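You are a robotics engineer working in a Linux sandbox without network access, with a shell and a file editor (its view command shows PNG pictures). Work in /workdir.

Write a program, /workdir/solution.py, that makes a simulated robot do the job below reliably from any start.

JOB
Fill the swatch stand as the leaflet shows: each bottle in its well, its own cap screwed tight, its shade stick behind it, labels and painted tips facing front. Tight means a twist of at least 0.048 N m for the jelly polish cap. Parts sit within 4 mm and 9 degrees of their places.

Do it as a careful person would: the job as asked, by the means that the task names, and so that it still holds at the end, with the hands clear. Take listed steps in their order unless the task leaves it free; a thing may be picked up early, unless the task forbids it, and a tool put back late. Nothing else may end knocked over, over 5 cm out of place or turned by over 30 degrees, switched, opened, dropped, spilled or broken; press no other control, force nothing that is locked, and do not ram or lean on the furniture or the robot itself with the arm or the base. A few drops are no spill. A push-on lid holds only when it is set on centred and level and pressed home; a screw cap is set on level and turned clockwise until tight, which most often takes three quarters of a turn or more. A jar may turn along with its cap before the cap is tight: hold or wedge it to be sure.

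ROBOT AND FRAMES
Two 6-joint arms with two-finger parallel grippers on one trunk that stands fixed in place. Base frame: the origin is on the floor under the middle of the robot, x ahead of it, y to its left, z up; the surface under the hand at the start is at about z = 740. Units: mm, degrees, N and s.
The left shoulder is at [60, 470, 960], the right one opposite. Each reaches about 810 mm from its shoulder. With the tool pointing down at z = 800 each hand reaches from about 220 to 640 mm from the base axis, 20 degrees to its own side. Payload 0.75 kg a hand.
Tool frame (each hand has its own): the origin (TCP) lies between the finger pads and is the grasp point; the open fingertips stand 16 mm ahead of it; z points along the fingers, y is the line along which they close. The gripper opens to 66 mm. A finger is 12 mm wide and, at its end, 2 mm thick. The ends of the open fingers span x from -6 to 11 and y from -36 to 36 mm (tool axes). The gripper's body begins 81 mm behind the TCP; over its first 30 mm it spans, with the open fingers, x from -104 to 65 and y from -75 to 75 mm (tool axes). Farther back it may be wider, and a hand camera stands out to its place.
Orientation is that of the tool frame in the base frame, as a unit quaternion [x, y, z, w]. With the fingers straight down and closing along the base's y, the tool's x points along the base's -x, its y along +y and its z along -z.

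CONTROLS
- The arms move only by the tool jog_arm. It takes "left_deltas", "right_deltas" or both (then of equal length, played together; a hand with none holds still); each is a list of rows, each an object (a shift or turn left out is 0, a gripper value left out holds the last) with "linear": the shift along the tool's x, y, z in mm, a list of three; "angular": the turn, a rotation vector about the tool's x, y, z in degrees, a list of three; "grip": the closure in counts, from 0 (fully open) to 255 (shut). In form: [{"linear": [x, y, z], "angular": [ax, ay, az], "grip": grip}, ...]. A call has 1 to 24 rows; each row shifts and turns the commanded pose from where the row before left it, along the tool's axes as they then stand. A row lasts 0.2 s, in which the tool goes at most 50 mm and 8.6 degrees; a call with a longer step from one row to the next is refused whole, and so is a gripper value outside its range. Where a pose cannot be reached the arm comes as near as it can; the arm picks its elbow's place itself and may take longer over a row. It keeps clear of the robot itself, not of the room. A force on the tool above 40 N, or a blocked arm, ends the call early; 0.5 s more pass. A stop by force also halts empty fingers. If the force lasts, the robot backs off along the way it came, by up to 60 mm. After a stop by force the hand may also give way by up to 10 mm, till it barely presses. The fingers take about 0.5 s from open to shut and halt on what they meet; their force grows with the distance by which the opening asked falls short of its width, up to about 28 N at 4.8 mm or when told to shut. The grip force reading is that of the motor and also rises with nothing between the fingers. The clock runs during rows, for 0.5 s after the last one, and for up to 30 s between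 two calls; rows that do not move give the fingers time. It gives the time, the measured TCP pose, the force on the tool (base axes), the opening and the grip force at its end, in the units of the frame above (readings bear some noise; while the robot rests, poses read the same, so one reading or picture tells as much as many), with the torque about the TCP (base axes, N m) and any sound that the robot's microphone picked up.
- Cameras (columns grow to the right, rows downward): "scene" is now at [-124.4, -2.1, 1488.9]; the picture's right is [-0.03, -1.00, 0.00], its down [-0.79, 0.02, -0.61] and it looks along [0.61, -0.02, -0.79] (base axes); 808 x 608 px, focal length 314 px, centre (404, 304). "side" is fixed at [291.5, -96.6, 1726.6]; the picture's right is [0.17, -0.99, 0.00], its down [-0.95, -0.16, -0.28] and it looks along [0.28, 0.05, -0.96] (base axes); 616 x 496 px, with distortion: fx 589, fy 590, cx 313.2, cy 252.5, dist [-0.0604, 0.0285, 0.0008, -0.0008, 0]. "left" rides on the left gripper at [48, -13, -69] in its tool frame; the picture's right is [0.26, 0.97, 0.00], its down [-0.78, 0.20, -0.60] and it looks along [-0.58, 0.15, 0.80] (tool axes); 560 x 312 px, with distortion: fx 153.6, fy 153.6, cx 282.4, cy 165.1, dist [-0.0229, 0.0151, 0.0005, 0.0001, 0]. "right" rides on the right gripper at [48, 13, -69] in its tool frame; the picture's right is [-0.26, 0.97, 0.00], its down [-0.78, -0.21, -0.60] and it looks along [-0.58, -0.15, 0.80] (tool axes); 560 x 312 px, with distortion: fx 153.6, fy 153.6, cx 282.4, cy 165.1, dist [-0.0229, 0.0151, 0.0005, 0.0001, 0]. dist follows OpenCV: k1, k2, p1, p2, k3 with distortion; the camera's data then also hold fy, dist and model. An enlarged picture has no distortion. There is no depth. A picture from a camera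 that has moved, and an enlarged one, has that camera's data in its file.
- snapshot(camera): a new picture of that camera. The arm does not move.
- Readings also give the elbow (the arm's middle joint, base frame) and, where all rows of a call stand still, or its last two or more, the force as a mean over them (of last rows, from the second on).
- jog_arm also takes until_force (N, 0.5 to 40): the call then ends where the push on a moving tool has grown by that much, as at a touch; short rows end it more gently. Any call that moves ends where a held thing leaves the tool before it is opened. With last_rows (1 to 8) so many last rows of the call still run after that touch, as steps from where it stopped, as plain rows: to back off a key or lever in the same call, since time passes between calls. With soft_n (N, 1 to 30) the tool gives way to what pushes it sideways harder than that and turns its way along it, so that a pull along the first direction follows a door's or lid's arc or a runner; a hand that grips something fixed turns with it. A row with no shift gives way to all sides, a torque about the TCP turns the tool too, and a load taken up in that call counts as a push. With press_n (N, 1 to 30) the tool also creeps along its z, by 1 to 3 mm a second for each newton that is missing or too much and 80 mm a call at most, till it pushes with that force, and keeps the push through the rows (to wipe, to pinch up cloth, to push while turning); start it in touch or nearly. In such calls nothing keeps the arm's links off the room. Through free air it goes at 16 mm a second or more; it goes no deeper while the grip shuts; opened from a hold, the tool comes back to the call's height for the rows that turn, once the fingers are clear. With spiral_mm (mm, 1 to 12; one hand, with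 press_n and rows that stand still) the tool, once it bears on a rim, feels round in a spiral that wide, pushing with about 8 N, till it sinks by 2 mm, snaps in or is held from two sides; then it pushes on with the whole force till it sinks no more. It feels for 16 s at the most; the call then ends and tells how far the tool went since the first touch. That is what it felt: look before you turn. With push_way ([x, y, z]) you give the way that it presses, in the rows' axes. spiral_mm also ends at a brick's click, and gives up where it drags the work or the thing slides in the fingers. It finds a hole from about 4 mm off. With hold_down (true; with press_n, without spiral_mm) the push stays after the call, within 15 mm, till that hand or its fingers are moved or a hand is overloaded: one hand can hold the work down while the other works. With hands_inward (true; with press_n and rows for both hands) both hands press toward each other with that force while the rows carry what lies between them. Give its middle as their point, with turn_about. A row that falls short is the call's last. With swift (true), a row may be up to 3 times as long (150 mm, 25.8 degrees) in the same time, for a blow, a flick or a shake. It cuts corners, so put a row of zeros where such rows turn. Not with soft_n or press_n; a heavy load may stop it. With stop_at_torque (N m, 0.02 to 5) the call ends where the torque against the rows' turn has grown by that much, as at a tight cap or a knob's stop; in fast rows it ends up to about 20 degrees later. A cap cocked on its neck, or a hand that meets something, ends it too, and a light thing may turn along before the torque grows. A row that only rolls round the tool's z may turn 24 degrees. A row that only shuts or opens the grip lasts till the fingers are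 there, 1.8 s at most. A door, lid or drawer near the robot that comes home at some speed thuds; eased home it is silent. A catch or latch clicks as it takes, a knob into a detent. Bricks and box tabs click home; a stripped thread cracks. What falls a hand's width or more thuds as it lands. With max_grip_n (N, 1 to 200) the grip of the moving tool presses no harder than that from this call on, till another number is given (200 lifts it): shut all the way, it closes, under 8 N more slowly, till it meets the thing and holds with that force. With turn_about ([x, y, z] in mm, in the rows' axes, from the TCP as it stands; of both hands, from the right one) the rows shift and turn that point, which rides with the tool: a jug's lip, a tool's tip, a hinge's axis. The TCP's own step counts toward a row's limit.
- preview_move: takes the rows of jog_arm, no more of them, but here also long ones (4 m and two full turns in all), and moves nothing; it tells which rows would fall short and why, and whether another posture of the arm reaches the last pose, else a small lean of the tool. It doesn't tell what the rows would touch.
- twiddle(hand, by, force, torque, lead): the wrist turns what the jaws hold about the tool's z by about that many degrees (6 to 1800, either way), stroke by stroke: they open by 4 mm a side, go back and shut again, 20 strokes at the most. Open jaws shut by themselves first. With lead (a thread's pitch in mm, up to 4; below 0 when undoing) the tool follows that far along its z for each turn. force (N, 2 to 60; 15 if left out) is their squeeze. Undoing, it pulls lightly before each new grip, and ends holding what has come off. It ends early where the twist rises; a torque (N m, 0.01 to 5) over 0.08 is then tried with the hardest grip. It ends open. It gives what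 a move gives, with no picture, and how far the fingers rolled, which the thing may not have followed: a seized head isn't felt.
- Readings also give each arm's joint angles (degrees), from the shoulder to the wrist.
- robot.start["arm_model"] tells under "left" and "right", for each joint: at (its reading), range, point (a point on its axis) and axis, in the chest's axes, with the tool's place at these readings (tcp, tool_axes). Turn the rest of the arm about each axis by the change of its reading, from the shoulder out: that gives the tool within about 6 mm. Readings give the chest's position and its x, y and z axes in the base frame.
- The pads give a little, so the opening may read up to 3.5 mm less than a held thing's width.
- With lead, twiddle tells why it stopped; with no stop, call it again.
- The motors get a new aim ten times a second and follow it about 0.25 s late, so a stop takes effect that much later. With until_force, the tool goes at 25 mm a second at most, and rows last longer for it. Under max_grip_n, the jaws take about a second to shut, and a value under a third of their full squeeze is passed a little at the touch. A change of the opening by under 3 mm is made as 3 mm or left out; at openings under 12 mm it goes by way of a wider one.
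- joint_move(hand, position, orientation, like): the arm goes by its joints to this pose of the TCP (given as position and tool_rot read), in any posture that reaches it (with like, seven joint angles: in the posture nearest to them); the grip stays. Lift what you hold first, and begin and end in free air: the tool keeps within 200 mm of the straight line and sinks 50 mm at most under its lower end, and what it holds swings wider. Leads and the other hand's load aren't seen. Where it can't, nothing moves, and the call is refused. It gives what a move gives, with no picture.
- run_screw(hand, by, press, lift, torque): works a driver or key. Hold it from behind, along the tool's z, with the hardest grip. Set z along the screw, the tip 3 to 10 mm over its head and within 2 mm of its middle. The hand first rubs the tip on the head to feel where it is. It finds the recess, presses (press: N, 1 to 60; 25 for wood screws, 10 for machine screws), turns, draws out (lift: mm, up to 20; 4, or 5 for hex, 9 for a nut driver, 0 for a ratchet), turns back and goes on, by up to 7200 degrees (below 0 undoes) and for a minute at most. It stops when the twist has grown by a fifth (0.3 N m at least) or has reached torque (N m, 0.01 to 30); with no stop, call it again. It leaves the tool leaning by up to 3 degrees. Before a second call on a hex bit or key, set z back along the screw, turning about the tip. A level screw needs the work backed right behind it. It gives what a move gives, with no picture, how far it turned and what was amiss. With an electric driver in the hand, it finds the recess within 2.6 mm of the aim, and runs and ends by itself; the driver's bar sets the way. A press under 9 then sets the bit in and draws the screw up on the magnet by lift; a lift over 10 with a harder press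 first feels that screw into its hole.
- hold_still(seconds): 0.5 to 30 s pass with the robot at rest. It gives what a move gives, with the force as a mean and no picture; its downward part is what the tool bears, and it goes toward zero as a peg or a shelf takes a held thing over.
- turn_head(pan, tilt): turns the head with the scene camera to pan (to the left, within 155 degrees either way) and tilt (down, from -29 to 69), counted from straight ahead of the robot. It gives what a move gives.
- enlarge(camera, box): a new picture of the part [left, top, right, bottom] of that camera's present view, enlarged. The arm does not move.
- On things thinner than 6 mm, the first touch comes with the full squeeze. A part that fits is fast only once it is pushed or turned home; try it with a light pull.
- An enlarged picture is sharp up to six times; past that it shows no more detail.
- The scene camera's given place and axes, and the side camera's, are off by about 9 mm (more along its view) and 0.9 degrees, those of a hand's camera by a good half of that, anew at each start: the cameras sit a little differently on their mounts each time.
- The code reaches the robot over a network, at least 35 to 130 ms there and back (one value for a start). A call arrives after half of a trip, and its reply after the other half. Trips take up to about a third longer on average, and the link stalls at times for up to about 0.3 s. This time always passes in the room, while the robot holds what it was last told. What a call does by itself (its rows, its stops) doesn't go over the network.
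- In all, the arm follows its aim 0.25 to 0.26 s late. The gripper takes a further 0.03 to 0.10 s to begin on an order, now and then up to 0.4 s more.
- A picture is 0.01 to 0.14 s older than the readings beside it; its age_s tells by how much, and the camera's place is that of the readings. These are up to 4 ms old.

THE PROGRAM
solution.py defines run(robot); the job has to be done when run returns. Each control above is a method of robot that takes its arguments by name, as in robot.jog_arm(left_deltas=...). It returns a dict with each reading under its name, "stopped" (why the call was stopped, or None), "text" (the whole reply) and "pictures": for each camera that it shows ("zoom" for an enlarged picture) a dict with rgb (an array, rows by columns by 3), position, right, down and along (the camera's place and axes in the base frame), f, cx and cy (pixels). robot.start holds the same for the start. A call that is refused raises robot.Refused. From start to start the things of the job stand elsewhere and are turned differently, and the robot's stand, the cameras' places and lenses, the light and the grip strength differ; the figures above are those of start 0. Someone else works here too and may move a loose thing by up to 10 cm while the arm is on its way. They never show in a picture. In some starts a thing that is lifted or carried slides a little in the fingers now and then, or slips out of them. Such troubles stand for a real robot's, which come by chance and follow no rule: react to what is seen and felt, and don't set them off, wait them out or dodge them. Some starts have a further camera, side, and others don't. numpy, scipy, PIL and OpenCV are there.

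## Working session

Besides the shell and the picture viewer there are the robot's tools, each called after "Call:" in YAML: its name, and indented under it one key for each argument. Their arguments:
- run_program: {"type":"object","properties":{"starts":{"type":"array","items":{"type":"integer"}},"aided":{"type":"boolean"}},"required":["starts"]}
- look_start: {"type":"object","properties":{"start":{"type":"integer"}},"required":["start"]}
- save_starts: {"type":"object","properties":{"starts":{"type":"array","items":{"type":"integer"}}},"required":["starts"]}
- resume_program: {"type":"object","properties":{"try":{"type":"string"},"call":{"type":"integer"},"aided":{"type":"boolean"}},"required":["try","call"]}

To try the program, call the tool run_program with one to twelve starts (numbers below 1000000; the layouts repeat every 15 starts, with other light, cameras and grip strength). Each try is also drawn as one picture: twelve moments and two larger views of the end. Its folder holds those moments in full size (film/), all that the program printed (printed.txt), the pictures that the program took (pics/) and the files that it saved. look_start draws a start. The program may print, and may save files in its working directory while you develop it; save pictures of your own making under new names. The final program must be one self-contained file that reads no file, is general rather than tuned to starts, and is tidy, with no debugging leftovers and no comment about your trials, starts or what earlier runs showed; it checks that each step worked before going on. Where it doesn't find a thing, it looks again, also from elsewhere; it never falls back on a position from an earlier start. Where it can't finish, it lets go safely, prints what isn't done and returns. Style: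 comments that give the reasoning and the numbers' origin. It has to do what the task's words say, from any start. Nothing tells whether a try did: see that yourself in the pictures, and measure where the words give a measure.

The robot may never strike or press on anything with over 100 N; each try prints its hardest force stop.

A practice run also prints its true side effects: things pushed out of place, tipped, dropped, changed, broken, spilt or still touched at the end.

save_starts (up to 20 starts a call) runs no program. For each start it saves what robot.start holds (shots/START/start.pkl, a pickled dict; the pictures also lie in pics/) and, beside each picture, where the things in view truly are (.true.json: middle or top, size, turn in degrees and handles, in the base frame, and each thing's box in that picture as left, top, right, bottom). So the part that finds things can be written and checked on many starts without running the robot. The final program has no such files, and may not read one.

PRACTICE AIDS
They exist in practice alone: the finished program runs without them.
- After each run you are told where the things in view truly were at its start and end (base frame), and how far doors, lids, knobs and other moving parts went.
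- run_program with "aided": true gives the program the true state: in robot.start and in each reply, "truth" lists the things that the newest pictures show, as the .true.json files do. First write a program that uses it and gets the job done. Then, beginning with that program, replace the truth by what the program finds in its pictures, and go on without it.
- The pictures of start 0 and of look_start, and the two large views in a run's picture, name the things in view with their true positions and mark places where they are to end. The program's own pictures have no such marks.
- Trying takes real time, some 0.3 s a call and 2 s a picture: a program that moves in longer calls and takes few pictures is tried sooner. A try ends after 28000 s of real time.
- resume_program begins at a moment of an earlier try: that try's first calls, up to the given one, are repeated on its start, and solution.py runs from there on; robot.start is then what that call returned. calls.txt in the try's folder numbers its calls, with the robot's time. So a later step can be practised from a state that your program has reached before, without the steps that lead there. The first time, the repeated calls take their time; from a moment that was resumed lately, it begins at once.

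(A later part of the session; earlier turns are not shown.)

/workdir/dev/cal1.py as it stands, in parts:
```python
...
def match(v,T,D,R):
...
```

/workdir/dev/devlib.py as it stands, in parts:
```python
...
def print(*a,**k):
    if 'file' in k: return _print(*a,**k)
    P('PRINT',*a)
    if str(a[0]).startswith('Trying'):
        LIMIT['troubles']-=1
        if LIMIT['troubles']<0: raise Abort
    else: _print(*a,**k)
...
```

View /workdir/pics/a.png

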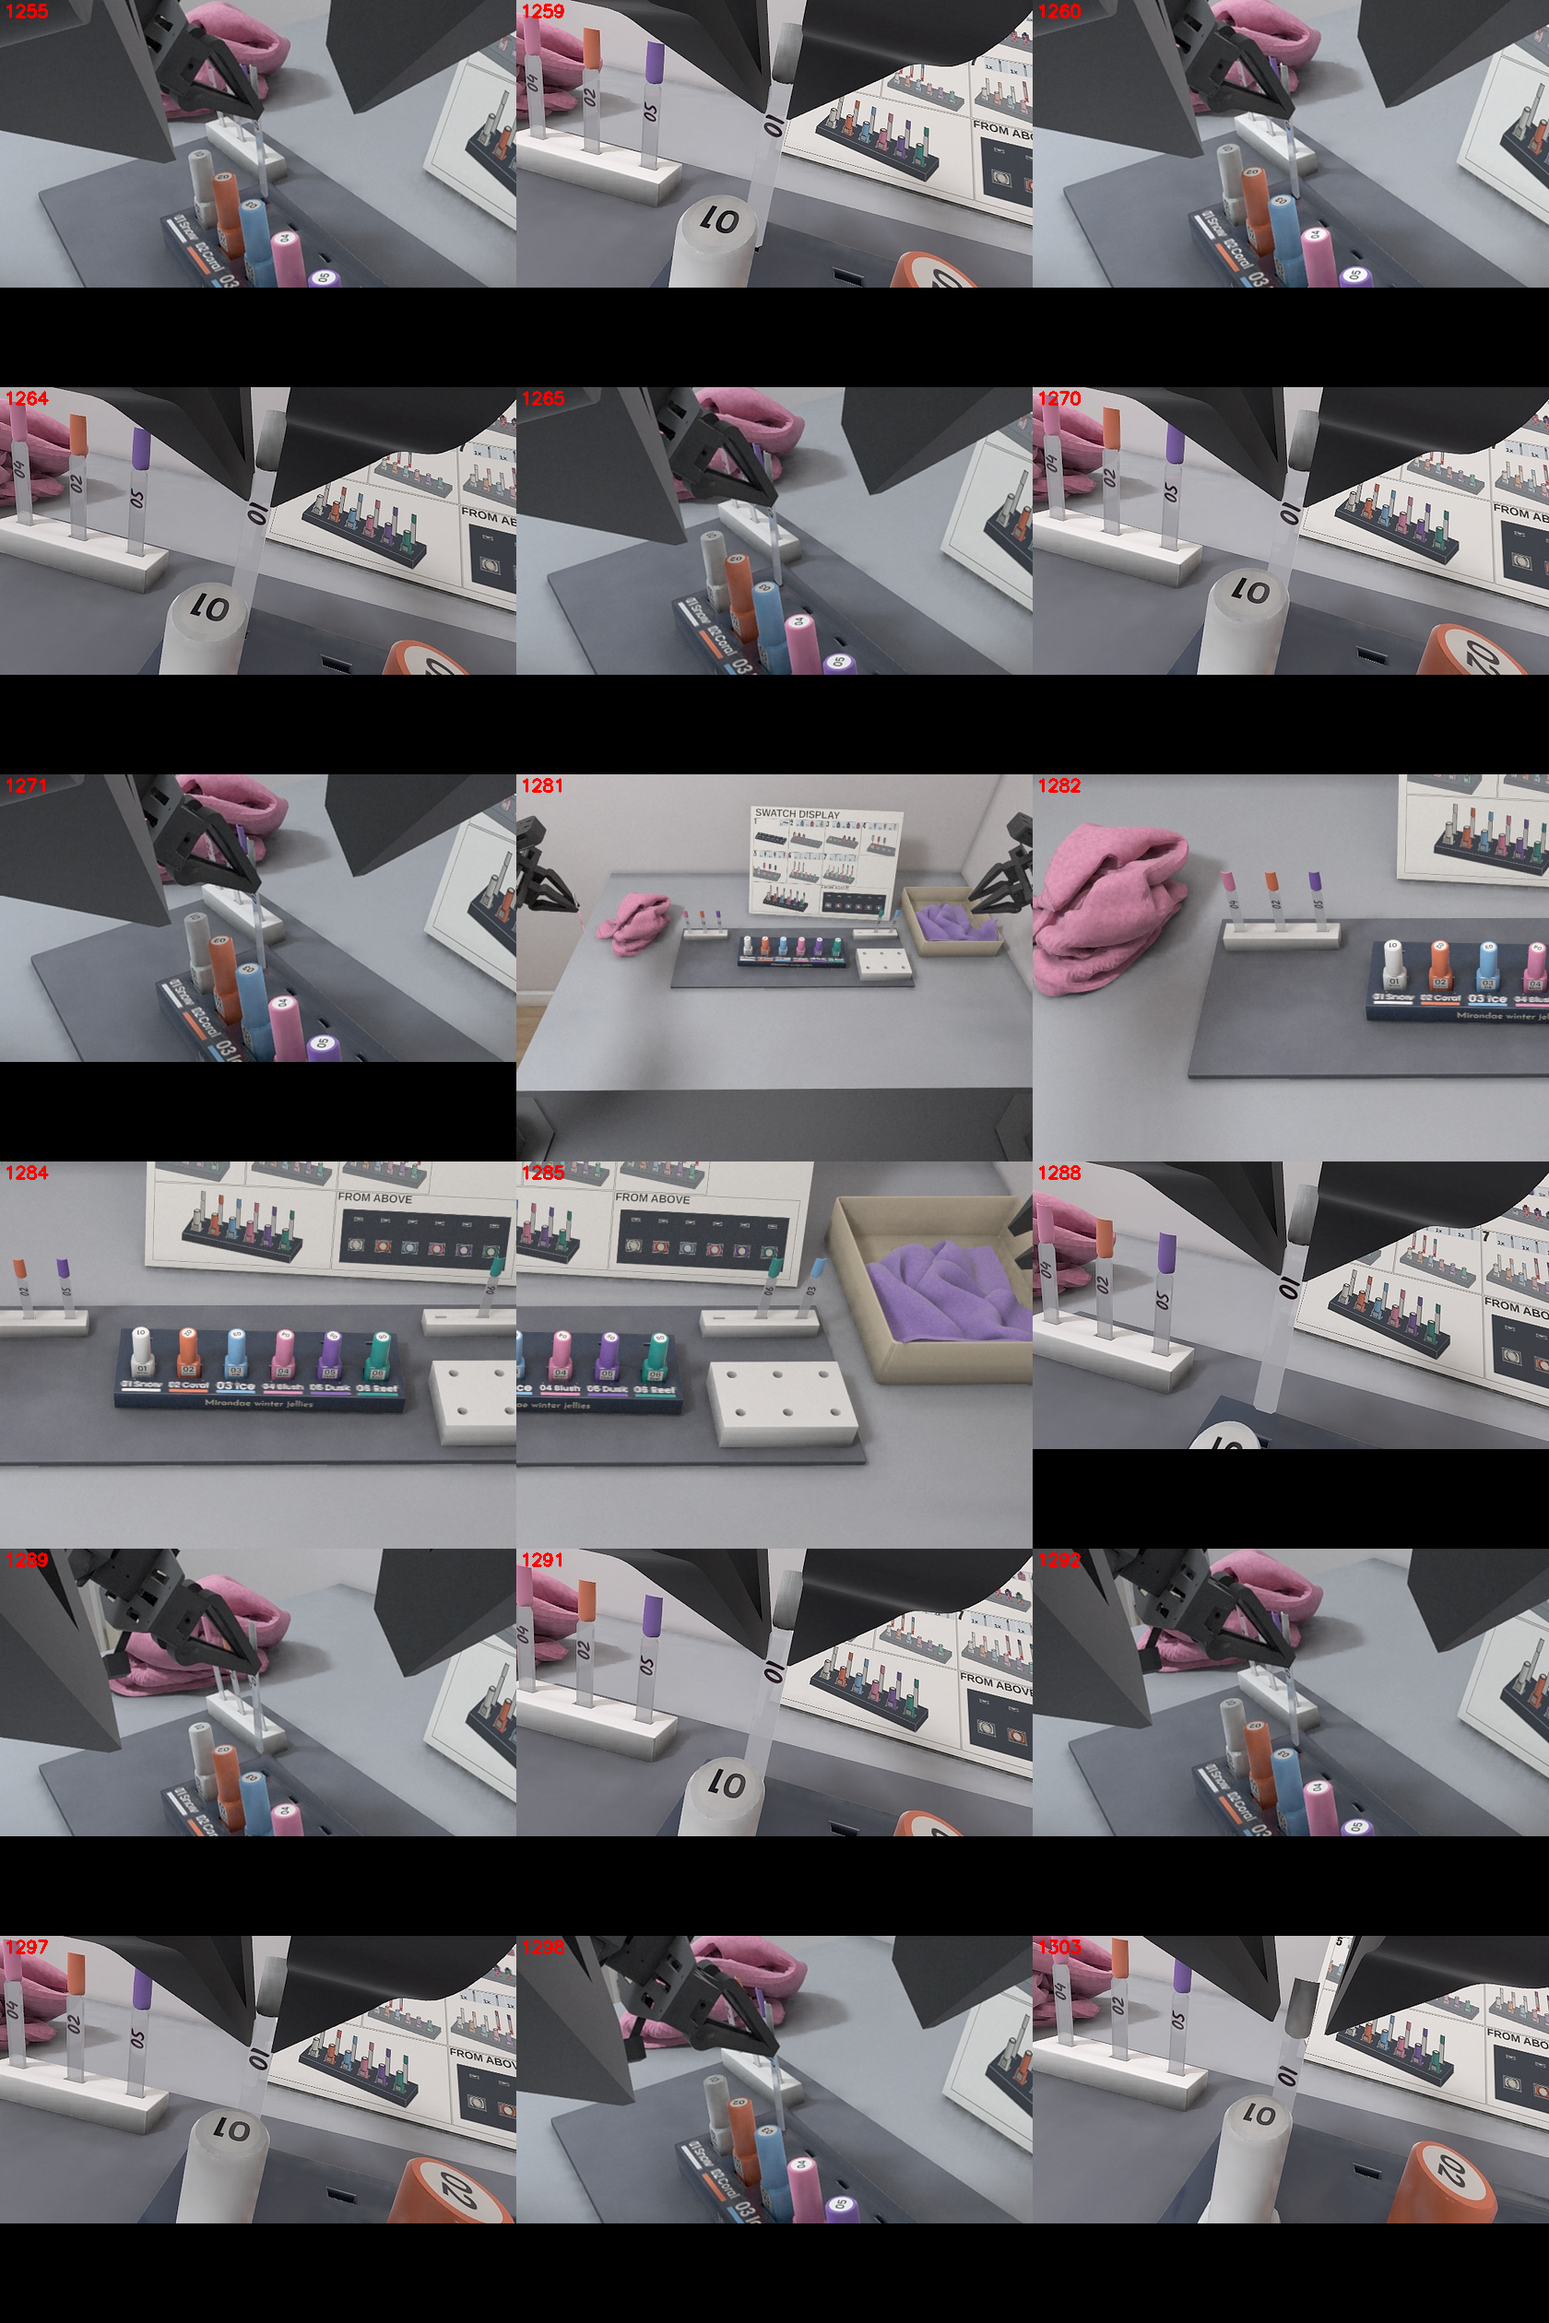

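```bash
cd /workdir; ls -d runs/04[0-6]* | tr '\n' ' '; cat > dev/t6.py <<'E'
import sys,re,glob,numpy as np
np.set_printoptions(precision=1,suppress=True,linewidth=200)
for f in sorted(sum((glob.glob(f'/workdir/runs/{r}_*/out.txt') for r in sys.argv[1:]),[])):
    rows=[]
    for l in open(f):
        m=re.match(r'(TAKE|PUT|TIGHTEN|LOOK_ROUND) (\w+ \d+)?.*stand \[([^\]]*)\]',l)
        if m: rows.append((m.group(1),m.group(2) or '',np.array(m.group(3).split(),float)))
    if len(rows)<30: continue
    out=[]
    for a,b in zip(rows,rows[1:]):
        d=b[2]-a[2]; e=max(np.hypot(d[0]+s*115*d[2]/57.3,d[1]) for s in(1,-1))
        if e>1.2: out.append('%s%s%s(%.1f %.1f %.1f)'%(a[0][:2],a[1][:1],a[1][-1:],*d))
    print(f.split('/')[-2],'end',rows[-1][2],*out)
E
python dev/t6.py 039 040 041 042 043 044 045 046
```

```text
runs/040_start1038 runs/040_start1047 runs/040_start1048 runs/040_start1049 runs/041_start300000 runs/041_start300001 runs/041_start300002 runs/041_start300004 runs/041_start300005 runs/041_start300006 runs/041_start300007 runs/041_start300008 runs/041_start300009 runs/041_start300010 runs/041_start300011 runs/041_start300013 runs/042_start300013 runs/043_start300013 runs/044_start300002 runs/044_start300008 runs/044_start300009 runs/044_start300013 runs/045_start17 runs/045_start2 runs/046_start17 runs/046_start2 039_start1024 end [ 0.4 -2.3 -1.8] TIc2(-0.1 -1.9 0.3) TIc3(0.5 -0.3 -1.2) TAc6(0.1 -1.2 0.0)
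039_start1025 end [-1.2  0.5 -0.8] PUb2(-1.4 0.4 0.4) TIc1(0.4 0.5 -0.5) TIc2(-0.2 -1.7 0.1)
039_start1028 end [-0.8  0.3 -0. ] PUb4(-0.5 1.1 0.0) PUc5(0.8 0.2 -0.2) TAc6(0.1 -1.4 0.0)
039_start1029 end [-0.1  0.  -0.6] TAb2(-0.3 1.1 -0.1) TAc3(0.7 -1.4 0.1) PUc3(0.0 1.2 -0.1) TIc3(-0.3 -1.6 0.0) TAc6(-0.1 -1.3 0.0)
039_start1031 end [-1.6  0.7  0.2] PUb1(-1.1 0.6 0.5) TIc2(0.4 -2.1 0.3)
039_start1032 end [-2.8  0.4 -1.2] PUb2(-1.0 -0.3 -0.1) PUb4(-1.3 0.0 0.0) PUb6(-1.1 -0.1 0.1) TIc2(0.4 -1.5 -0.1) TIc4(-1.0 0.3 -0.4) TIc5(-1.6 1.1 -0.5) TAc6(0.1 -1.3 0.0) TIc6(0.3 1.1 -0.1)
039_start1033 end [-0.4 -0.1 -0.2] PUb1(-1.1 -0.9 0.1) PUb5(-1.2 0.2 -0.1) TIc1(-0.5 1.6 -0.2) TAc3(-0.2 -1.3 0.0) TAc6(-0.2 -1.5 0.1) TIc6(-0.2 1.2 0.0) LO(0.2 -2.0 0.0)
039_start1034 end [-2.3  1.5 -0.2] PUb1(-1.2 0.3 0.4) PUb4(-1.2 0.1 -0.1) PUb5(-1.3 0.2 -0.1) PUc3(0.8 0.2 -0.2) TIc5(-1.0 0.0 -0.1) TAc6(0.2 -1.6 0.0) TAs4(3.2 2.3 0.2) PUs4(-2.9 -1.2 -0.3)
040_start1038 end [-2.   0.2 -0.8] PUb3(1.1 -0.6 0.0) PUb5(-1.3 0.2 0.0) PUc1(0.8 -0.9 -0.2) TIc1(-1.2 1.5 0.1) PUc2(0.8 -0.9 -0.1) PUc5(0.5 0.7 -0.3) TIc5(-1.2 0.5 -0.2) TAc6(0.2 -1.5 0.0) TIc6(-0.8 0.9 -0.3)
040_start1047 end [-3.6  1.  -1.4] PUb3(1.0 -0.5 0.1) PUc1(0.6 -1.1 0.1) TIc1(-2.1 0.7 -0.1) PUc2(1.8 -0.9 -0.1) TIc2(-0.7 1.2 0.1) TAc3(-0.6 -1.4 -0.1) TIc4(-1.5 0.3 -0.6) TIc5(-0.9 0.1 -0.3) TAc6(0.0 -1.4 0.0)
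040_start1048 end [-0.8  0.1 -0.3] PUb3(1.1 -0.8 0.0) PUb4(-1.0 0.2 0.1) PUb5(-1.0 0.2 -0.1) PUc1(0.9 -1.5 0.1) TIc1(-0.9 0.5 -0.1) PUc2(0.8 -0.3 -0.2) TIc2(0.6 1.4 0.1) TIc3(-0.4 1.1 -0.1) TAc6(0.0 -1.6 0.0)
040_start1049 end [-1.3  0.5 -0.4] TIc1(-0.9 1.5 0.0) PUc2(1.0 -0.7 0.0) TIc2(-0.4 0.7 -0.3) TAc6(0.1 -1.4 0.1)
041_start300000 end [-0.3 -0.1 -0.2] PUb3(0.8 -1.0 0.1) TIc1(-1.1 0.6 0.0) PUc2(0.6 -1.1 -0.1) PUc3(0.4 1.2 -0.1)
041_start300001 end [ 0.8 -0.6 -0.6] PUc1(0.9 -0.7 -0.1) TIc1(-1.4 0.8 0.2) TAc2(0.7 0.6 -0.2) PUc2(0.7 -1.3 -0.0) TIc2(0.9 0.7 -0.4) TAc3(-0.5 -1.5 0.0) TIc3(-1.1 0.2 0.2) PUc5(0.5 0.6 -0.3) TAc6(0.0 -1.3 0.0)
041_start300002 end [-0.9  0.1 -0.4] TIc1(-1.3 -0.9 0.1) TAc2(0.6 1.1 -0.1) PUc2(0.8 -1.1 -0.1) TAc6(0.7 -0.5 -0.2) TIc6(-0.6 0.1 -0.4) PUs1(0.4 1.3 -0.1)
041_start300004 end [-1.  -0.3 -0.4] TIc1(-1.2 0.8 -0.2) TAc2(0.6 1.1 0.2) PUc2(1.4 -1.8 -0.2) TIc2(-0.8 0.2 0.3) PUc3(0.6 0.7 -0.2) PUc6(-0.6 1.4 -0.4) TIc6(0.4 -0.9 -0.2)
041_start300005 end [-0.8  0.1 -0.6] PUb2(-1.0 0.5 0.3) TAc2(0.7 1.3 -0.1) TIc2(-0.5 -1.1 0.2)
041_start300006 end [-0.1 -0.7 -0.3] PUb3(0.9 -0.4 0.2) PUc1(0.9 -0.9 0.0) TIc1(-1.7 0.1 0.1) PUc3(0.4 1.0 -0.2) TAc6(-0.1 -1.3 0.1) PUc6(0.8 1.4 -0.3)
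041_start300007 end [-1.6  0.7  0.4] PUb1(-0.9 0.6 0.3) PUc2(0.6 -1.5 0.0) TAc3(0.0 -1.3 0.0) TAc6(0.0 -1.5 0.0)
041_start300008 end [0.5 0.4 0.1] TAc1(2.8 -0.8 -0.6) PUc1(-1.7 -0.7 0.7) TIc1(-2.1 0.6 0.1) TIc2(-0.7 -0.5 0.2)
041_start300009 end [-2.   0.3 -0.2] PUb2(-0.7 0.6 0.2) TIc1(-1.3 -0.1 0.1) TAc3(0.7 -2.1 0.1) PUc3(0.4 0.9 -0.2) TAc6(0.0 -1.3 0.0) PUc6(0.3 1.4 -0.1) TIc6(-0.3 -0.3 -0.5)
041_start300010 end [-1.4  0.8  0.4] PUb2(-1.5 1.1 0.2) PUc1(0.7 -0.8 0.1) TIc1(-1.1 0.5 0.1) PUc2(0.8 -1.0 -0.4) TIc2(-1.3 -1.3 0.4) PUc3(0.5 1.1 -0.3)
041_start300011 end [-0.5 -0.  -0.4] PUb3(0.9 -0.7 0.2) TIc1(-1.5 -0.5 0.0) TAc2(0.8 1.1 0.0) TAc6(0.5 -1.1 0.0) PUc6(-0.6 1.4 -0.2) PUs1(-0.2 -1.1 0.2)
041_start300013 end [-0.7 -0.2 -0.3] PUc1(0.7 -1.4 0.3) TIc1(-1.6 1.1 -0.1) TAc3(0.0 -1.4 0.0) TAc6(-0.1 -1.4 0.1) TIc6(0.2 1.4 0.0)
045_start17 end [-1.1  0.1  0.3] TAb2(-25.0 -33.0 12.0) LO(23.4 32.2 -11.7) PUc1(0.4 -0.9 0.2)
045_start2 end [20.2 -2.6 -8.7] TAb2(-0.1 46.4 -0.0) PUb2(0.8 -2.1 -0.2) PUb2(1.7 -2.2 -0.4) LO(-0.8 1.0 0.1) PUb2(1.9 -2.1 -0.3) LO(-1.2 1.2 0.0) PUb2(3.0 -3.9 -0.6) LO(-0.6 2.1 0.0) PUb2(2.9 0.1 -0.9) LO(12.6 -44.0 -6.5)
```

Call:
run_program:
  starts: [750002,750006,750009,750003,750012,750013,750014,750011,750001,750005,750022,750025]

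```text
start 750002: the program ran to its end; ended at 2377 s after 1162 calls; force stops 0; side effects: none; picture: runs/048_start750002/film.png
truly, at the start (base frame, mm): jelly polish bottle middle [523.0, 187.0, 768.0], turned -90.0 degrees; shade stick middle [616.0, -243.0, 800.0], turned -90.0 degrees; jelly polish bottle middle [473.0, 142.0, 768.0], turned -90.0 degrees; shade stick middle [616.0, 190.0, 800.0], turned -90.0 degrees; jelly polish bottle middle [523.0, 232.0, 768.0], turned -90.0 degrees; shade stick middle [616.0, -329.0, 800.0], turned -90.0 degrees; jelly polish bottle middle [473.0, 232.0, 768.0], turned -90.0 degrees; shade stick middle [616.0, 233.0, 800.0], turned -90.0 degrees; jelly polish bottle middle [523.0, 142.0, 768.0], turned -90.0 degrees; shade stick middle [616.0, 147.0, 800.0], turned -90.0 degrees; jelly polish bottle middle [473.0, 187.0, 768.0], turned -90.0 degrees; shade stick middle [616.0, -286.0, 800.0], turned -90.0 degrees; jelly polish cap middle [473.0, -328.0, 782.0], turned -90.0 degrees; jelly polish cap middle [523.0, -283.0, 782.0], turned -90.0 degrees; jelly polish cap middle [473.0, -238.0, 782.0], turned -90.0 degrees; jelly polish cap middle [523.0, -328.0, 782.0], turned -90.0 degrees
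truly, at the end (base frame, mm): jelly polish bottle middle [535.0, 67.0, 779.0], turned -91.0 degrees; shade stick middle [576.0, 65.0, 804.0], turned -91.0 degrees; jelly polish bottle middle [534.0, 20.0, 779.0], turned -92.0 degrees; shade stick middle [578.0, 20.0, 804.0], turned -91.0 degrees; jelly polish bottle middle [533.0, -26.0, 779.0], turned -91.0 degrees; shade stick middle [577.0, -27.0, 804.0], turned -92.0 degrees; jelly polish bottle middle [532.0, -72.0, 779.0], turned -92.0 degrees; shade stick middle [576.0, -72.0, 804.0], turned -90.0 degrees; jelly polish bottle middle [531.0, -118.0, 779.0], turned -92.0 degrees; shade stick middle [575.0, -118.0, 804.0], turned -90.0 degrees; jelly polish bottle middle [530.0, -163.0, 779.0], turned -91.0 degrees; shade stick middle [575.0, -163.0, 804.0], turned -91.0 degrees; jelly polish cap middle [535.0, 67.0, 794.0], turned 76.0 degrees; jelly polish cap middle [534.0, 20.0, 794.0], turned 44.0 degrees; jelly polish cap middle [533.0, -26.0, 794.0], turned 58.0 degrees; jelly polish cap middle [532.0, -72.0, 794.0], turned 75.0 degrees
The stand is filled and the caps are tight.

start 750006: the program ran to its end; ended at 2462 s after 1184 calls; force stops 0; side effects: none; picture: runs/048_start750006/film.png
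truly, at the start (base frame, mm): jelly polish bottle middle [523.0, 187.0, 768.0], turned -90.0 degrees; shade stick middle [616.0, -243.0, 800.0], turned -90.0 degrees; jelly polish bottle middle [473.0, 142.0, 768.0], turned -90.0 degrees; shade stick middle [616.0, 190.0, 800.0], turned -90.0 degrees; jelly polish bottle middle [523.0, 232.0, 768.0], turned -90.0 degrees; shade stick middle [616.0, -329.0, 800.0], turned -90.0 degrees; jelly polish bottle middle [473.0, 232.0, 768.0], turned -90.0 degrees; shade stick middle [616.0, 233.0, 800.0], turned -90.0 degrees; jelly polish bottle middle [510.0, 129.0, 768.0], turned -134.0 degrees; shade stick middle [616.0, 147.0, 800.0], turned -90.0 degrees; jelly polish bottle middle [473.0, 187.0, 768.0], turned -90.0 degrees; shade stick middle [616.0, -286.0, 800.0], turned -90.0 degrees; jelly polish cap middle [473.0, -328.0, 782.0], turned -90.0 degrees; jelly polish cap middle [523.0, -283.0, 782.0], turned -90.0 degrees; jelly polish cap middle [473.0, -238.0, 782.0], turned -90.0 degrees; jelly polish cap middle [523.0, -328.0, 782.0], turned -90.0 degrees
truly, at the end (base frame, mm): jelly polish bottle middle [532.0, 67.0, 779.0], turned -91.0 degrees; shade stick middle [579.0, 66.0, 804.0], turned -90.0 degrees; jelly polish bottle middle [532.0, 20.0, 779.0], turned -91.0 degrees; shade stick middle [576.0, 20.0, 804.0], turned -90.0 degrees; jelly polish bottle middle [532.0, -25.0, 779.0], turned -91.0 degrees; shade stick middle [575.0, -26.0, 804.0], turned -89.0 degrees; jelly polish bottle middle [532.0, -72.0, 779.0], turned -91.0 degrees; shade stick middle [575.0, -71.0, 804.0], turned -89.0 degrees; jelly polish bottle middle [532.0, -117.0, 779.0], turned -90.0 degrees; shade stick middle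 [574.0, -117.0, 804.0], turned -90.0 degrees; jelly polish bottle middle [532.0, -163.0, 779.0], turned -91.0 degrees; shade stick middle [577.0, -163.0, 804.0], turned -90.0 degrees; jelly polish cap middle [532.0, 67.0, 794.0], turned 77.0 degrees; jelly polish cap middle [532.0, 20.0, 794.0], turned 42.0 degrees; jelly polish cap middle [532.0, -25.0, 794.0], turned 60.0 degrees; jelly polish cap middle [532.0, -72.0, 794.0], turned 75.0 degrees
The stand is filled and the caps are tight.

start 750009: the program ran to its end; ended at 2470 s after 1234 calls; force stops 0; side effects: none; picture: runs/048_start750009/film.png
truly, at the start (base frame, mm): jelly polish bottle middle [523.0, 187.0, 768.0], turned -90.0 degrees; shade stick middle [616.0, -243.0, 800.0], turned -90.0 degrees; jelly polish bottle middle [473.0, 142.0, 768.0], turned -90.0 degrees; shade stick middle [616.0, 190.0, 800.0], turned -90.0 degrees; jelly polish bottle middle [523.0, 232.0, 768.0], turned -90.0 degrees; shade stick middle [616.0, -329.0, 800.0], turned -90.0 degrees; jelly polish bottle middle [484.0, 229.0, 768.0], turned -159.0 degrees; shade stick middle [616.0, 233.0, 800.0], turned -90.0 degrees; jelly polish bottle middle [523.0, 142.0, 768.0], turned -90.0 degrees; shade stick middle [616.0, 147.0, 800.0], turned -90.0 degrees; jelly polish bottle middle [473.0, 187.0, 768.0], turned -90.0 degrees; shade stick middle [616.0, -286.0, 800.0], turned -90.0 degrees; jelly polish cap middle [473.0, -328.0, 782.0], turned -90.0 degrees; jelly polish cap middle [523.0, -283.0, 782.0], turned -90.0 degrees; jelly polish cap middle [473.0, -238.0, 782.0], turned -90.0 degrees; jelly polish cap middle [523.0, -328.0, 782.0], turned -90.0 degrees
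truly, at the end (base frame, mm): jelly polish bottle middle [535.0, 67.0, 779.0], turned -91.0 degrees; shade stick middle [579.0, 66.0, 804.0], turned -93.0 degrees; jelly polish bottle middle [534.0, 22.0, 779.0], turned -91.0 degrees; shade stick middle [577.0, 20.0, 804.0], turned -92.0 degrees; jelly polish bottle middle [534.0, -24.0, 779.0], turned -91.0 degrees; shade stick middle [576.0, -25.0, 804.0], turned -91.0 degrees; jelly polish bottle middle [534.0, -71.0, 779.0], turned -90.0 degrees; shade stick middle [576.0, -71.0, 804.0], turned -90.0 degrees; jelly polish bottle middle [534.0, -116.0, 779.0], turned -91.0 degrees; shade stick middle [579.0, -118.0, 804.0], turned -91.0 degrees; jelly polish bottle middle [532.0, -162.0, 779.0], turned -92.0 degrees; shade stick middle [578.0, -163.0, 804.0], turned -91.0 degrees; jelly polish cap middle [535.0, 67.0, 794.0], turned 71.0 degrees; jelly polish cap middle [534.0, 22.0, 794.0], turned 42.0 degrees; jelly polish cap middle [534.0, -24.0, 794.0], turned 43.0 degrees; jelly polish cap middle [534.0, -71.0, 794.0], turned 75.0 degrees
The stand is filled and the caps are tight.

start 750003: the program ran to its end; ended at 2390 s after 1210 calls; force stops 0; side effects: none; picture: runs/048_start750003/film.png
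truly, at the start (base frame, mm): jelly polish bottle middle [573.0, 187.0, 768.0], turned -90.0 degrees; shade stick middle [666.0, -243.0, 800.0], turned -90.0 degrees; jelly polish bottle middle [523.0, 142.0, 768.0], turned -90.0 degrees; shade stick middle [666.0, 190.0, 800.0], turned -90.0 degrees; jelly polish bottle middle [573.0, 232.0, 768.0], turned -90.0 degrees; shade stick middle [666.0, -329.0, 800.0], turned -90.0 degrees; jelly polish bottle middle [523.0, 232.0, 768.0], turned -90.0 degrees; shade stick middle [666.0, 233.0, 800.0], turned -90.0 degrees; jelly polish bottle middle [573.0, 142.0, 768.0], turned -90.0 degrees; shade stick middle [666.0, 147.0, 800.0], turned -90.0 degrees; jelly polish bottle middle [523.0, 187.0, 768.0], turned -90.0 degrees; shade stick middle [666.0, -286.0, 800.0], turned -90.0 degrees; jelly polish cap middle [523.0, -328.0, 782.0], turned -90.0 degrees; jelly polish cap middle [573.0, -283.0, 782.0], turned -90.0 degrees; jelly polish cap middle [523.0, -238.0, 782.0], turned -90.0 degrees; jelly polish cap middle [573.0, -328.0, 782.0], turned -90.0 degrees
truly, at the end (base frame, mm): jelly polish bottle middle [581.0, 68.0, 779.0], turned -89.0 degrees; shade stick middle [624.0, 66.0, 804.0], turned -91.0 degrees; jelly polish bottle middle [581.0, 22.0, 779.0], turned -91.0 degrees; shade stick middle [624.0, 20.0, 804.0], turned -93.0 degrees; jelly polish bottle middle [580.0, -25.0, 779.0], turned -91.0 degrees; shade stick middle [624.0, -25.0, 804.0], turned -90.0 degrees; jelly polish bottle middle [580.0, -71.0, 779.0], turned -91.0 degrees; shade stick middle [624.0, -71.0, 804.0], turned -89.0 degrees; jelly polish bottle middle [580.0, -117.0, 779.0], turned -91.0 degrees; shade stick middle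 [624.0, -118.0, 804.0], turned -90.0 degrees; jelly polish bottle middle [579.0, -162.0, 779.0], turned -91.0 degrees; shade stick middle [623.0, -164.0, 804.0], turned -91.0 degrees; jelly polish cap middle [581.0, 68.0, 794.0], turned 90.0 degrees; jelly polish cap middle [581.0, 22.0, 794.0], turned 151.0 degrees; jelly polish cap middle [580.0, -25.0, 794.0], turned 42.0 degrees; jelly polish cap middle [580.0, -71.0, 794.0], turned 59.0 degrees
The stand is filled and the caps are tight.

start 750012: the program ran to its end; ended at 2829 s after 1408 calls; force stops 0; side effects: none; picture: runs/048_start750012/film.png
truly, at the start (base frame, mm): jelly polish bottle middle [573.0, 187.0, 768.0], turned -90.0 degrees; shade stick middle [666.0, -243.0, 800.0], turned -90.0 degrees; jelly polish bottle middle [528.0, 124.0, 768.0], turned -127.0 degrees; shade stick middle [666.0, 190.0, 800.0], turned -90.0 degrees; jelly polish bottle middle [573.0, 232.0, 768.0], turned -90.0 degrees; shade stick middle [666.0, -329.0, 800.0], turned -90.0 degrees; jelly polish bottle middle [523.0, 232.0, 768.0], turned -90.0 degrees; shade stick middle [666.0, 233.0, 800.0], turned -90.0 degrees; jelly polish bottle middle [578.0, 130.0, 768.0], turned -5.0 degrees; shade stick middle [666.0, 147.0, 800.0], turned -90.0 degrees; jelly polish bottle middle [523.0, 187.0, 768.0], turned -90.0 degrees; shade stick middle [666.0, -286.0, 800.0], turned -90.0 degrees; jelly polish cap middle [523.0, -328.0, 782.0], turned -90.0 degrees; jelly polish cap middle [573.0, -283.0, 782.0], turned -90.0 degrees; jelly polish cap middle [523.0, -238.0, 782.0], turned -90.0 degrees; jelly polish cap middle [573.0, -328.0, 782.0], turned -90.0 degrees
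truly, at the end (base frame, mm): jelly polish bottle middle [579.0, 68.0, 779.0], turned -90.0 degrees; shade stick middle [621.0, 68.0, 804.0], turned -90.0 degrees; jelly polish bottle middle [580.0, 22.0, 779.0], turned -90.0 degrees; shade stick middle [623.0, 22.0, 804.0], turned -92.0 degrees; jelly polish bottle middle [580.0, -24.0, 779.0], turned -90.0 degrees; shade stick middle [624.0, -24.0, 804.0], turned -88.0 degrees; jelly polish bottle middle [580.0, -71.0, 779.0], turned -90.0 degrees; shade stick middle [622.0, -70.0, 804.0], turned -89.0 degrees; jelly polish bottle middle [580.0, -116.0, 779.0], turned -89.0 degrees; shade stick middle [625.0, -115.0, 804.0], turned -89.0 degrees; jelly polish bottle middle [581.0, -162.0, 779.0], turned -90.0 degrees; shade stick middle [627.0, -161.0, 804.0], turned -90.0 degrees; jelly polish cap middle [579.0, 68.0, 794.0], turned 155.0 degrees; jelly polish cap middle [580.0, 22.0, 794.0], turned 33.0 degrees; jelly polish cap middle [580.0, -24.0, 794.0], turned 110.0 degrees; jelly polish cap middle [580.0, -71.0, 794.0], turned 62.0 degrees
Trying again, since cap 01 Snow is not where it was thought to be.
The stand is filled and the caps are tight.

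start 750013: the program ran to its end; ended at 2491 s after 1288 calls; force stops 0; side effects: none; picture: runs/048_start750013/film.png
truly, at the start (base frame, mm): jelly polish bottle middle [573.0, 187.0, 768.0], turned -90.0 degrees; shade stick middle [666.0, -243.0, 800.0], turned -90.0 degrees; jelly polish bottle middle [523.0, 142.0, 768.0], turned -90.0 degrees; shade stick middle [666.0, 190.0, 800.0], turned -90.0 degrees; jelly polish bottle middle [573.0, 232.0, 768.0], turned -90.0 degrees; shade stick middle [666.0, -329.0, 800.0], turned -90.0 degrees; jelly polish bottle middle [523.0, 232.0, 768.0], turned -90.0 degrees; shade stick middle [666.0, 233.0, 800.0], turned -90.0 degrees; jelly polish bottle middle [588.0, 147.0, 768.0], turned 129.0 degrees; shade stick middle [666.0, 147.0, 800.0], turned -90.0 degrees; jelly polish bottle middle [504.0, 192.0, 768.0], turned -15.0 degrees; shade stick middle [666.0, -286.0, 800.0], turned -90.0 degrees; jelly polish cap middle [523.0, -328.0, 782.0], turned -90.0 degrees; jelly polish cap middle [573.0, -283.0, 782.0], turned -90.0 degrees; jelly polish cap middle [523.0, -238.0, 782.0], turned -90.0 degrees; jelly polish cap middle [573.0, -328.0, 782.0], turned -90.0 degrees
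truly, at the end (base frame, mm): jelly polish bottle middle [582.0, 67.0, 779.0], turned -91.0 degrees; shade stick middle [627.0, 66.0, 804.0], turned -92.0 degrees; jelly polish bottle middle [582.0, 21.0, 779.0], turned -91.0 degrees; shade stick middle [626.0, 20.0, 804.0], turned -93.0 degrees; jelly polish bottle middle [581.0, -25.0, 779.0], turned -92.0 degrees; shade stick middle [625.0, -29.0, 804.0], turned -87.0 degrees; jelly polish bottle middle [581.0, -71.0, 779.0], turned -91.0 degrees; shade stick middle [624.0, -72.0, 804.0], turned -89.0 degrees; jelly polish bottle middle [580.0, -116.0, 779.0], turned -91.0 degrees; shade stick middle [623.0, -117.0, 804.0], turned -90.0 degrees; jelly polish bottle middle [579.0, -163.0, 779.0], turned -92.0 degrees; shade stick middle [624.0, -163.0, 804.0], turned -89.0 degrees; jelly polish cap middle [582.0, 67.0, 794.0], turned 87.0 degrees; jelly polish cap middle [582.0, 21.0, 794.0], turned 149.0 degrees; jelly polish cap middle [581.0, -25.0, 794.0], turned 106.0 degrees; jelly polish cap middle [581.0, -71.0, 794.0], turned 59.0 degrees
Trying again, since stick 03 Ice does not go all the way down.
The stand is filled and the caps are tight.

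start 750014: the program ran to its end; ended at 4269 s after 1796 calls; force stops 0; side effects: none; picture: runs/048_start750014/film.png
truly, at the start (base frame, mm): jelly polish bottle middle [573.0, 187.0, 768.0], turned -90.0 degrees; shade stick middle [666.0, -243.0, 800.0], turned -90.0 degrees; jelly polish bottle middle [523.0, 142.0, 768.0], turned -90.0 degrees; shade stick middle [666.0, 190.0, 800.0], turned -90.0 degrees; jelly polish bottle middle [557.0, 232.0, 768.0], turned 4.0 degrees; shade stick middle [666.0, -329.0, 800.0], turned -90.0 degrees; jelly polish bottle middle [523.0, 232.0, 768.0], turned -90.0 degrees; shade stick middle [666.0, 233.0, 800.0], turned -90.0 degrees; jelly polish bottle middle [573.0, 142.0, 768.0], turned -90.0 degrees; shade stick middle [666.0, 147.0, 800.0], turned -90.0 degrees; jelly polish bottle middle [509.0, 181.0, 768.0], turned 33.0 degrees; shade stick middle [666.0, -286.0, 800.0], turned -90.0 degrees; jelly polish cap middle [523.0, -328.0, 782.0], turned -90.0 degrees; jelly polish cap middle [573.0, -283.0, 782.0], turned -90.0 degrees; jelly polish cap middle [523.0, -238.0, 782.0], turned -90.0 degrees; jelly polish cap middle [573.0, -328.0, 782.0], turned -90.0 degrees
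truly, at the end (base frame, mm): jelly polish bottle middle [584.0, 65.0, 779.0], turned -91.0 degrees; shade stick middle [625.0, 64.0, 804.0], turned -91.0 degrees; jelly polish bottle middle [584.0, 19.0, 779.0], turned -92.0 degrees; shade stick middle [672.0, 183.0, 800.0], turned -91.0 degrees; jelly polish bottle middle [582.0, -27.0, 779.0], turned -91.0 degrees; shade stick middle [627.0, -28.0, 804.0], turned -90.0 degrees; jelly polish bottle middle [582.0, -73.0, 779.0], turned -91.0 degrees; shade stick middle [628.0, -73.0, 804.0], turned -91.0 degrees; jelly polish bottle middle [582.0, -119.0, 779.0], turned -91.0 degrees; shade stick middle [627.0, -119.0, 804.0], turned -90.0 degrees; jelly polish bottle middle [581.0, -165.0, 779.0], turned -91.0 degrees; shade stick middle [626.0, -165.0, 804.0], turned -92.0 degrees; jelly polish cap middle [584.0, 65.0, 794.0], turned 103.0 degrees; jelly polish cap middle [584.0, 19.0, 794.0], turned 44.0 degrees; jelly polish cap middle [582.0, -27.0, 794.0], turned 14.0 degrees; jelly polish cap middle [582.0, -73.0, 794.0], turned 74.0 degrees
Trying again, since the fingers shut to 0 mm on stick 02 Coral, not to 10.
Trying again, since the fingers shut to 0 mm on stick 02 Coral, not to 10.
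Trying again, since stick 02 Coral is not where it was thought to be.
Trying again, since the fingers shut to 0 mm on stick 02 Coral, not to 10.
Trying again, since the fingers shut to 0 mm on stick 02 Coral, not to 10.
Trying again, since the fingers shut to 0 mm on stick 02 Coral, not to 10.
Trying again, since the fingers shut to 0 mm on stick 02 Coral, not to 10.
Trying again, since stick 02 Coral is not where it was thought to be.
Trying again, since there is no way to bring stick 02 Coral to its place.
Trying again, since stick 02 Coral is not where it was thought to be.
Trying again, since the fingers shut to 0 mm on stick 02 Coral, not to 10.
Trying again, since there is no way to bring stick 02 Coral to its place.
Trying again, since stick 02 Coral is not where it was thought to be.
Trying again, since the fingers shut to 0 mm on stick 02 Coral, not to 10.
Trying again, since stick 02 Coral is not where it was thought to be.
Not done: stick 02 Coral

start 750011: the program ran to its end; ended at 2478 s after 1249 calls; force stops 0; side effects: none; picture: runs/048_start750011/film.png
truly, at the start (base frame, mm): jelly polish bottle middle [523.0, 137.0, 768.0], turned -90.0 degrees; shade stick middle [616.0, -293.0, 800.0], turned -90.0 degrees; jelly polish bottle middle [473.0, 92.0, 768.0], turned -90.0 degrees; shade stick middle [616.0, 140.0, 800.0], turned -90.0 degrees; jelly polish bottle middle [541.0, 198.0, 768.0], turned 11.0 degrees; shade stick middle [616.0, -379.0, 800.0], turned -90.0 degrees; jelly polish bottle middle [473.0, 182.0, 768.0], turned -90.0 degrees; shade stick middle [616.0, 183.0, 800.0], turned -90.0 degrees; jelly polish bottle middle [523.0, 92.0, 768.0], turned -90.0 degrees; shade stick middle [616.0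, 97.0, 800.0], turned -90.0 degrees; jelly polish bottle middle [473.0, 137.0, 768.0], turned -90.0 degrees; shade stick middle [616.0, -336.0, 800.0], turned -90.0 degrees; jelly polish cap middle [473.0, -378.0, 782.0], turned -90.0 degrees; jelly polish cap middle [523.0, -333.0, 782.0], turned -90.0 degrees; jelly polish cap middle [473.0, -288.0, 782.0], turned -90.0 degrees; jelly polish cap middle [523.0, -378.0, 782.0], turned -90.0 degrees
truly, at the end (base frame, mm): jelly polish bottle middle [534.0, 18.0, 779.0], turned -91.0 degrees; shade stick middle [580.0, 15.0, 804.0], turned -89.0 degrees; jelly polish bottle middle [534.0, -28.0, 779.0], turned -90.0 degrees; shade stick middle [578.0, -26.0, 804.0], turned -94.0 degrees; jelly polish bottle middle [535.0, -74.0, 779.0], turned -90.0 degrees; shade stick middle [578.0, -74.0, 804.0], turned -90.0 degrees; jelly polish bottle middle [535.0, -120.0, 779.0], turned -91.0 degrees; shade stick middle [578.0, -121.0, 804.0], turned -90.0 degrees; jelly polish bottle middle [534.0, -166.0, 779.0], turned -90.0 degrees; shade stick middle [578.0, -167.0, 804.0], turned -89.0 degrees; jelly polish bottle middle [533.0, -212.0, 779.0], turned -91.0 degrees; shade stick middle [579.0, -212.0, 804.0], turned -91.0 degrees; jelly polish cap middle [534.0, 18.0, 794.0], turned 103.0 degrees; jelly polish cap middle [534.0, -28.0, 794.0], turned 44.0 degrees; jelly polish cap middle [535.0, -74.0, 794.0], turned 75.0 degrees; jelly polish cap middle [535.0, -120.0, 794.0], turned 46.0 degrees
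Trying again, since bottle 02 Coral does not go in.
The stand is filled and the caps are tight.

start 750001: the program ran to its end; ended at 2561 s after 1292 calls; force stops 0; side effects: none; picture: runs/048_start750001/film.png
truly, at the start (base frame, mm): jelly polish bottle middle [523.0, 187.0, 768.0], turned -90.0 degrees; shade stick middle [616.0, -243.0, 800.0], turned -90.0 degrees; jelly polish bottle middle [473.0, 142.0, 768.0], turned -90.0 degrees; shade stick middle [616.0, 190.0, 800.0], turned -90.0 degrees; jelly polish bottle middle [543.0, 229.0, 768.0], turned -20.0 degrees; shade stick middle [616.0, -329.0, 800.0], turned -90.0 degrees; jelly polish bottle middle [473.0, 232.0, 768.0], turned -90.0 degrees; shade stick middle [616.0, 233.0, 800.0], turned -90.0 degrees; jelly polish bottle middle [523.0, 142.0, 768.0], turned -90.0 degrees; shade stick middle [616.0, 147.0, 800.0], turned -90.0 degrees; jelly polish bottle middle [473.0, 187.0, 768.0], turned -90.0 degrees; shade stick middle [616.0, -286.0, 800.0], turned -90.0 degrees; jelly polish cap middle [473.0, -328.0, 782.0], turned -90.0 degrees; jelly polish cap middle [523.0, -283.0, 782.0], turned -90.0 degrees; jelly polish cap middle [473.0, -238.0, 782.0], turned -90.0 degrees; jelly polish cap middle [523.0, -328.0, 782.0], turned -90.0 degrees
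truly, at the end (base frame, mm): jelly polish bottle middle [536.0, 67.0, 779.0], turned -90.0 degrees; shade stick middle [582.0, 66.0, 804.0], turned -91.0 degrees; jelly polish bottle middle [536.0, 21.0, 779.0], turned -90.0 degrees; shade stick middle [577.0, 20.0, 804.0], turned -91.0 degrees; jelly polish bottle middle [535.0, -26.0, 779.0], turned -90.0 degrees; shade stick middle [578.0, -26.0, 804.0], turned -91.0 degrees; jelly polish bottle middle [535.0, -71.0, 779.0], turned -91.0 degrees; shade stick middle [576.0, -71.0, 804.0], turned -91.0 degrees; jelly polish bottle middle [534.0, -117.0, 779.0], turned -91.0 degrees; shade stick middle [578.0, -117.0, 804.0], turned -91.0 degrees; jelly polish bottle middle [534.0, -163.0, 779.0], turned -91.0 degrees; shade stick middle [579.0, -163.0, 804.0], turned -91.0 degrees; jelly polish cap middle [536.0, 67.0, 794.0], turned 75.0 degrees; jelly polish cap middle [536.0, 21.0, 794.0], turned 44.0 degrees; jelly polish cap middle [535.0, -26.0, 794.0], turned 45.0 degrees; jelly polish cap middle [535.0, -71.0, 794.0], turned 88.0 degrees
The stand is filled and the caps are tight.

start 750005: the program ran to its end; ended at 2908 s after 1362 calls; force stops 0; side effects: none; picture: runs/048_start750005/film.png
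truly, at the start (base frame, mm): jelly polish bottle middle [523.0, 187.0, 768.0], turned -90.0 degrees; shade stick middle [616.0, -243.0, 800.0], turned -90.0 degrees; jelly polish bottle middle [458.0, 136.0, 768.0], turned 175.0 degrees; shade stick middle [616.0, 190.0, 800.0], turned -90.0 degrees; jelly polish bottle middle [523.0, 232.0, 768.0], turned -90.0 degrees; shade stick middle [616.0, -329.0, 800.0], turned -90.0 degrees; jelly polish bottle middle [473.0, 232.0, 768.0], turned -90.0 degrees; shade stick middle [616.0, 233.0, 800.0], turned -90.0 degrees; jelly polish bottle middle [523.0, 142.0, 768.0], turned -90.0 degrees; shade stick middle [616.0, 147.0, 800.0], turned -90.0 degrees; jelly polish bottle middle [473.0, 187.0, 768.0], turned -90.0 degrees; shade stick middle [616.0, -286.0, 800.0], turned -90.0 degrees; jelly polish cap middle [473.0, -328.0, 782.0], turned -90.0 degrees; jelly polish cap middle [523.0, -283.0, 782.0], turned -90.0 degrees; jelly polish cap middle [473.0, -238.0, 782.0], turned -90.0 degrees; jelly polish cap middle [523.0, -328.0, 782.0], turned -90.0 degrees
truly, at the end (base frame, mm): jelly polish bottle middle [536.0, 67.0, 779.0], turned -91.0 degrees; shade stick middle [579.0, 66.0, 804.0], turned -92.0 degrees; jelly polish bottle middle [535.0, 21.0, 779.0], turned -90.0 degrees; shade stick middle [578.0, 20.0, 804.0], turned -91.0 degrees; jelly polish bottle middle [533.0, -26.0, 779.0], turned -91.0 degrees; shade stick middle [577.0, -26.0, 804.0], turned -90.0 degrees; jelly polish bottle middle [534.0, -71.0, 779.0], turned -92.0 degrees; shade stick middle [579.0, -71.0, 804.0], turned -91.0 degrees; jelly polish bottle middle [532.0, -117.0, 779.0], turned -91.0 degrees; shade stick middle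 [574.0, -117.0, 804.0], turned -91.0 degrees; jelly polish bottle middle [531.0, -163.0, 779.0], turned -92.0 degrees; shade stick middle [577.0, -164.0, 804.0], turned -92.0 degrees; jelly polish cap middle [536.0, 67.0, 794.0], turned 71.0 degrees; jelly polish cap middle [535.0, 21.0, 794.0], turned 46.0 degrees; jelly polish cap middle [533.0, -26.0, 794.0], turned 39.0 degrees; jelly polish cap middle [534.0, -71.0, 794.0], turned 74.0 degrees
The stand is filled and the caps are tight.

start 750022: the program ran to its end; ended at 2580 s after 1293 calls; force stops 0; side effects: none; picture: runs/048_start750022/film.png
truly, at the start (base frame, mm): jelly polish bottle middle [523.0, 187.0, 768.0], turned -90.0 degrees; shade stick middle [616.0, -243.0, 800.0], turned -90.0 degrees; jelly polish bottle middle [489.0, 148.0, 768.0], turned -161.0 degrees; shade stick middle [616.0, 190.0, 800.0], turned -90.0 degrees; jelly polish bottle middle [513.0, 248.0, 768.0], turned -143.0 degrees; shade stick middle [616.0, -329.0, 800.0], turned -90.0 degrees; jelly polish bottle middle [473.0, 232.0, 768.0], turned -90.0 degrees; shade stick middle [616.0, 233.0, 800.0], turned -90.0 degrees; jelly polish bottle middle [523.0, 142.0, 768.0], turned -90.0 degrees; shade stick middle [616.0, 147.0, 800.0], turned -90.0 degrees; jelly polish bottle middle [473.0, 187.0, 768.0], turned -90.0 degrees; shade stick middle [616.0, -286.0, 800.0], turned -90.0 degrees; jelly polish cap middle [473.0, -328.0, 782.0], turned -90.0 degrees; jelly polish cap middle [523.0, -283.0, 782.0], turned -90.0 degrees; jelly polish cap middle [473.0, -238.0, 782.0], turned -90.0 degrees; jelly polish cap middle [523.0, -328.0, 782.0], turned -90.0 degrees
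truly, at the end (base frame, mm): jelly polish bottle middle [532.0, 69.0, 779.0], turned -90.0 degrees; shade stick middle [576.0, 69.0, 804.0], turned -92.0 degrees; jelly polish bottle middle [532.0, 23.0, 779.0], turned -89.0 degrees; shade stick middle [576.0, 24.0, 804.0], turned -90.0 degrees; jelly polish bottle middle [532.0, -22.0, 779.0], turned -91.0 degrees; shade stick middle [576.0, -23.0, 804.0], turned -91.0 degrees; jelly polish bottle middle [533.0, -69.0, 779.0], turned -90.0 degrees; shade stick middle [576.0, -69.0, 804.0], turned -89.0 degrees; jelly polish bottle middle [532.0, -114.0, 779.0], turned -90.0 degrees; shade stick middle [574.0, -115.0, 804.0], turned -90.0 degrees; jelly polish bottle middle [532.0, -160.0, 779.0], turned -90.0 degrees; shade stick middle [578.0, -161.0, 804.0], turned -89.0 degrees; jelly polish cap middle [532.0, 69.0, 794.0], turned 76.0 degrees; jelly polish cap middle [532.0, 23.0, 794.0], turned 47.0 degrees; jelly polish cap middle [532.0, -22.0, 794.0], turned 45.0 degrees; jelly polish cap middle [533.0, -69.0, 794.0], turned 73.0 degrees
The stand is filled and the caps are tight.

start 750025: the program ran to its end; ended at 2455 s after 1180 calls; force stops 0; side effects: none; picture: runs/048_start750025/film.png
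truly, at the start (base frame, mm): jelly polish bottle middle [523.0, 187.0, 768.0], turned -90.0 degrees; shade stick middle [616.0, -243.0, 800.0], turned -90.0 degrees; jelly polish bottle middle [486.0, 139.0, 768.0], turned -152.0 degrees; shade stick middle [616.0, 190.0, 800.0], turned -90.0 degrees; jelly polish bottle middle [523.0, 232.0, 768.0], turned -90.0 degrees; shade stick middle [616.0, -329.0, 800.0], turned -90.0 degrees; jelly polish bottle middle [473.0, 232.0, 768.0], turned -90.0 degrees; shade stick middle [616.0, 233.0, 800.0], turned -90.0 degrees; jelly polish bottle middle [528.0, 132.0, 768.0], turned 104.0 degrees; shade stick middle [616.0, 147.0, 800.0], turned -90.0 degrees; jelly polish bottle middle [473.0, 187.0, 768.0], turned -90.0 degrees; shade stick middle [616.0, -286.0, 800.0], turned -90.0 degrees; jelly polish cap middle [473.0, -328.0, 782.0], turned -90.0 degrees; jelly polish cap middle [523.0, -283.0, 782.0], turned -90.0 degrees; jelly polish cap middle [473.0, -238.0, 782.0], turned -90.0 degrees; jelly polish cap middle [523.0, -328.0, 782.0], turned -90.0 degrees
truly, at the end (base frame, mm): jelly polish bottle middle [533.0, 67.0, 779.0], turned -90.0 degrees; shade stick middle [579.0, 67.0, 804.0], turned -90.0 degrees; jelly polish bottle middle [533.0, 21.0, 779.0], turned -90.0 degrees; shade stick middle [577.0, 21.0, 804.0], turned -92.0 degrees; jelly polish bottle middle [533.0, -26.0, 779.0], turned -91.0 degrees; shade stick middle [576.0, -25.0, 804.0], turned -90.0 degrees; jelly polish bottle middle [533.0, -72.0, 779.0], turned -90.0 degrees; shade stick middle [575.0, -71.0, 804.0], turned -90.0 degrees; jelly polish bottle middle [533.0, -117.0, 779.0], turned -91.0 degrees; shade stick middle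 [575.0, -117.0, 804.0], turned -90.0 degrees; jelly polish bottle middle [533.0, -164.0, 779.0], turned -91.0 degrees; shade stick middle [578.0, -163.0, 804.0], turned -91.0 degrees; jelly polish cap middle [533.0, 67.0, 794.0], turned 89.0 degrees; jelly polish cap middle [533.0, 21.0, 794.0], turned 45.0 degrees; jelly polish cap middle [533.0, -26.0, 794.0], turned 44.0 degrees; jelly polish cap middle [533.0, -72.0, 794.0], turned 75.0 degrees
The stand is filled and the caps are tight.
```

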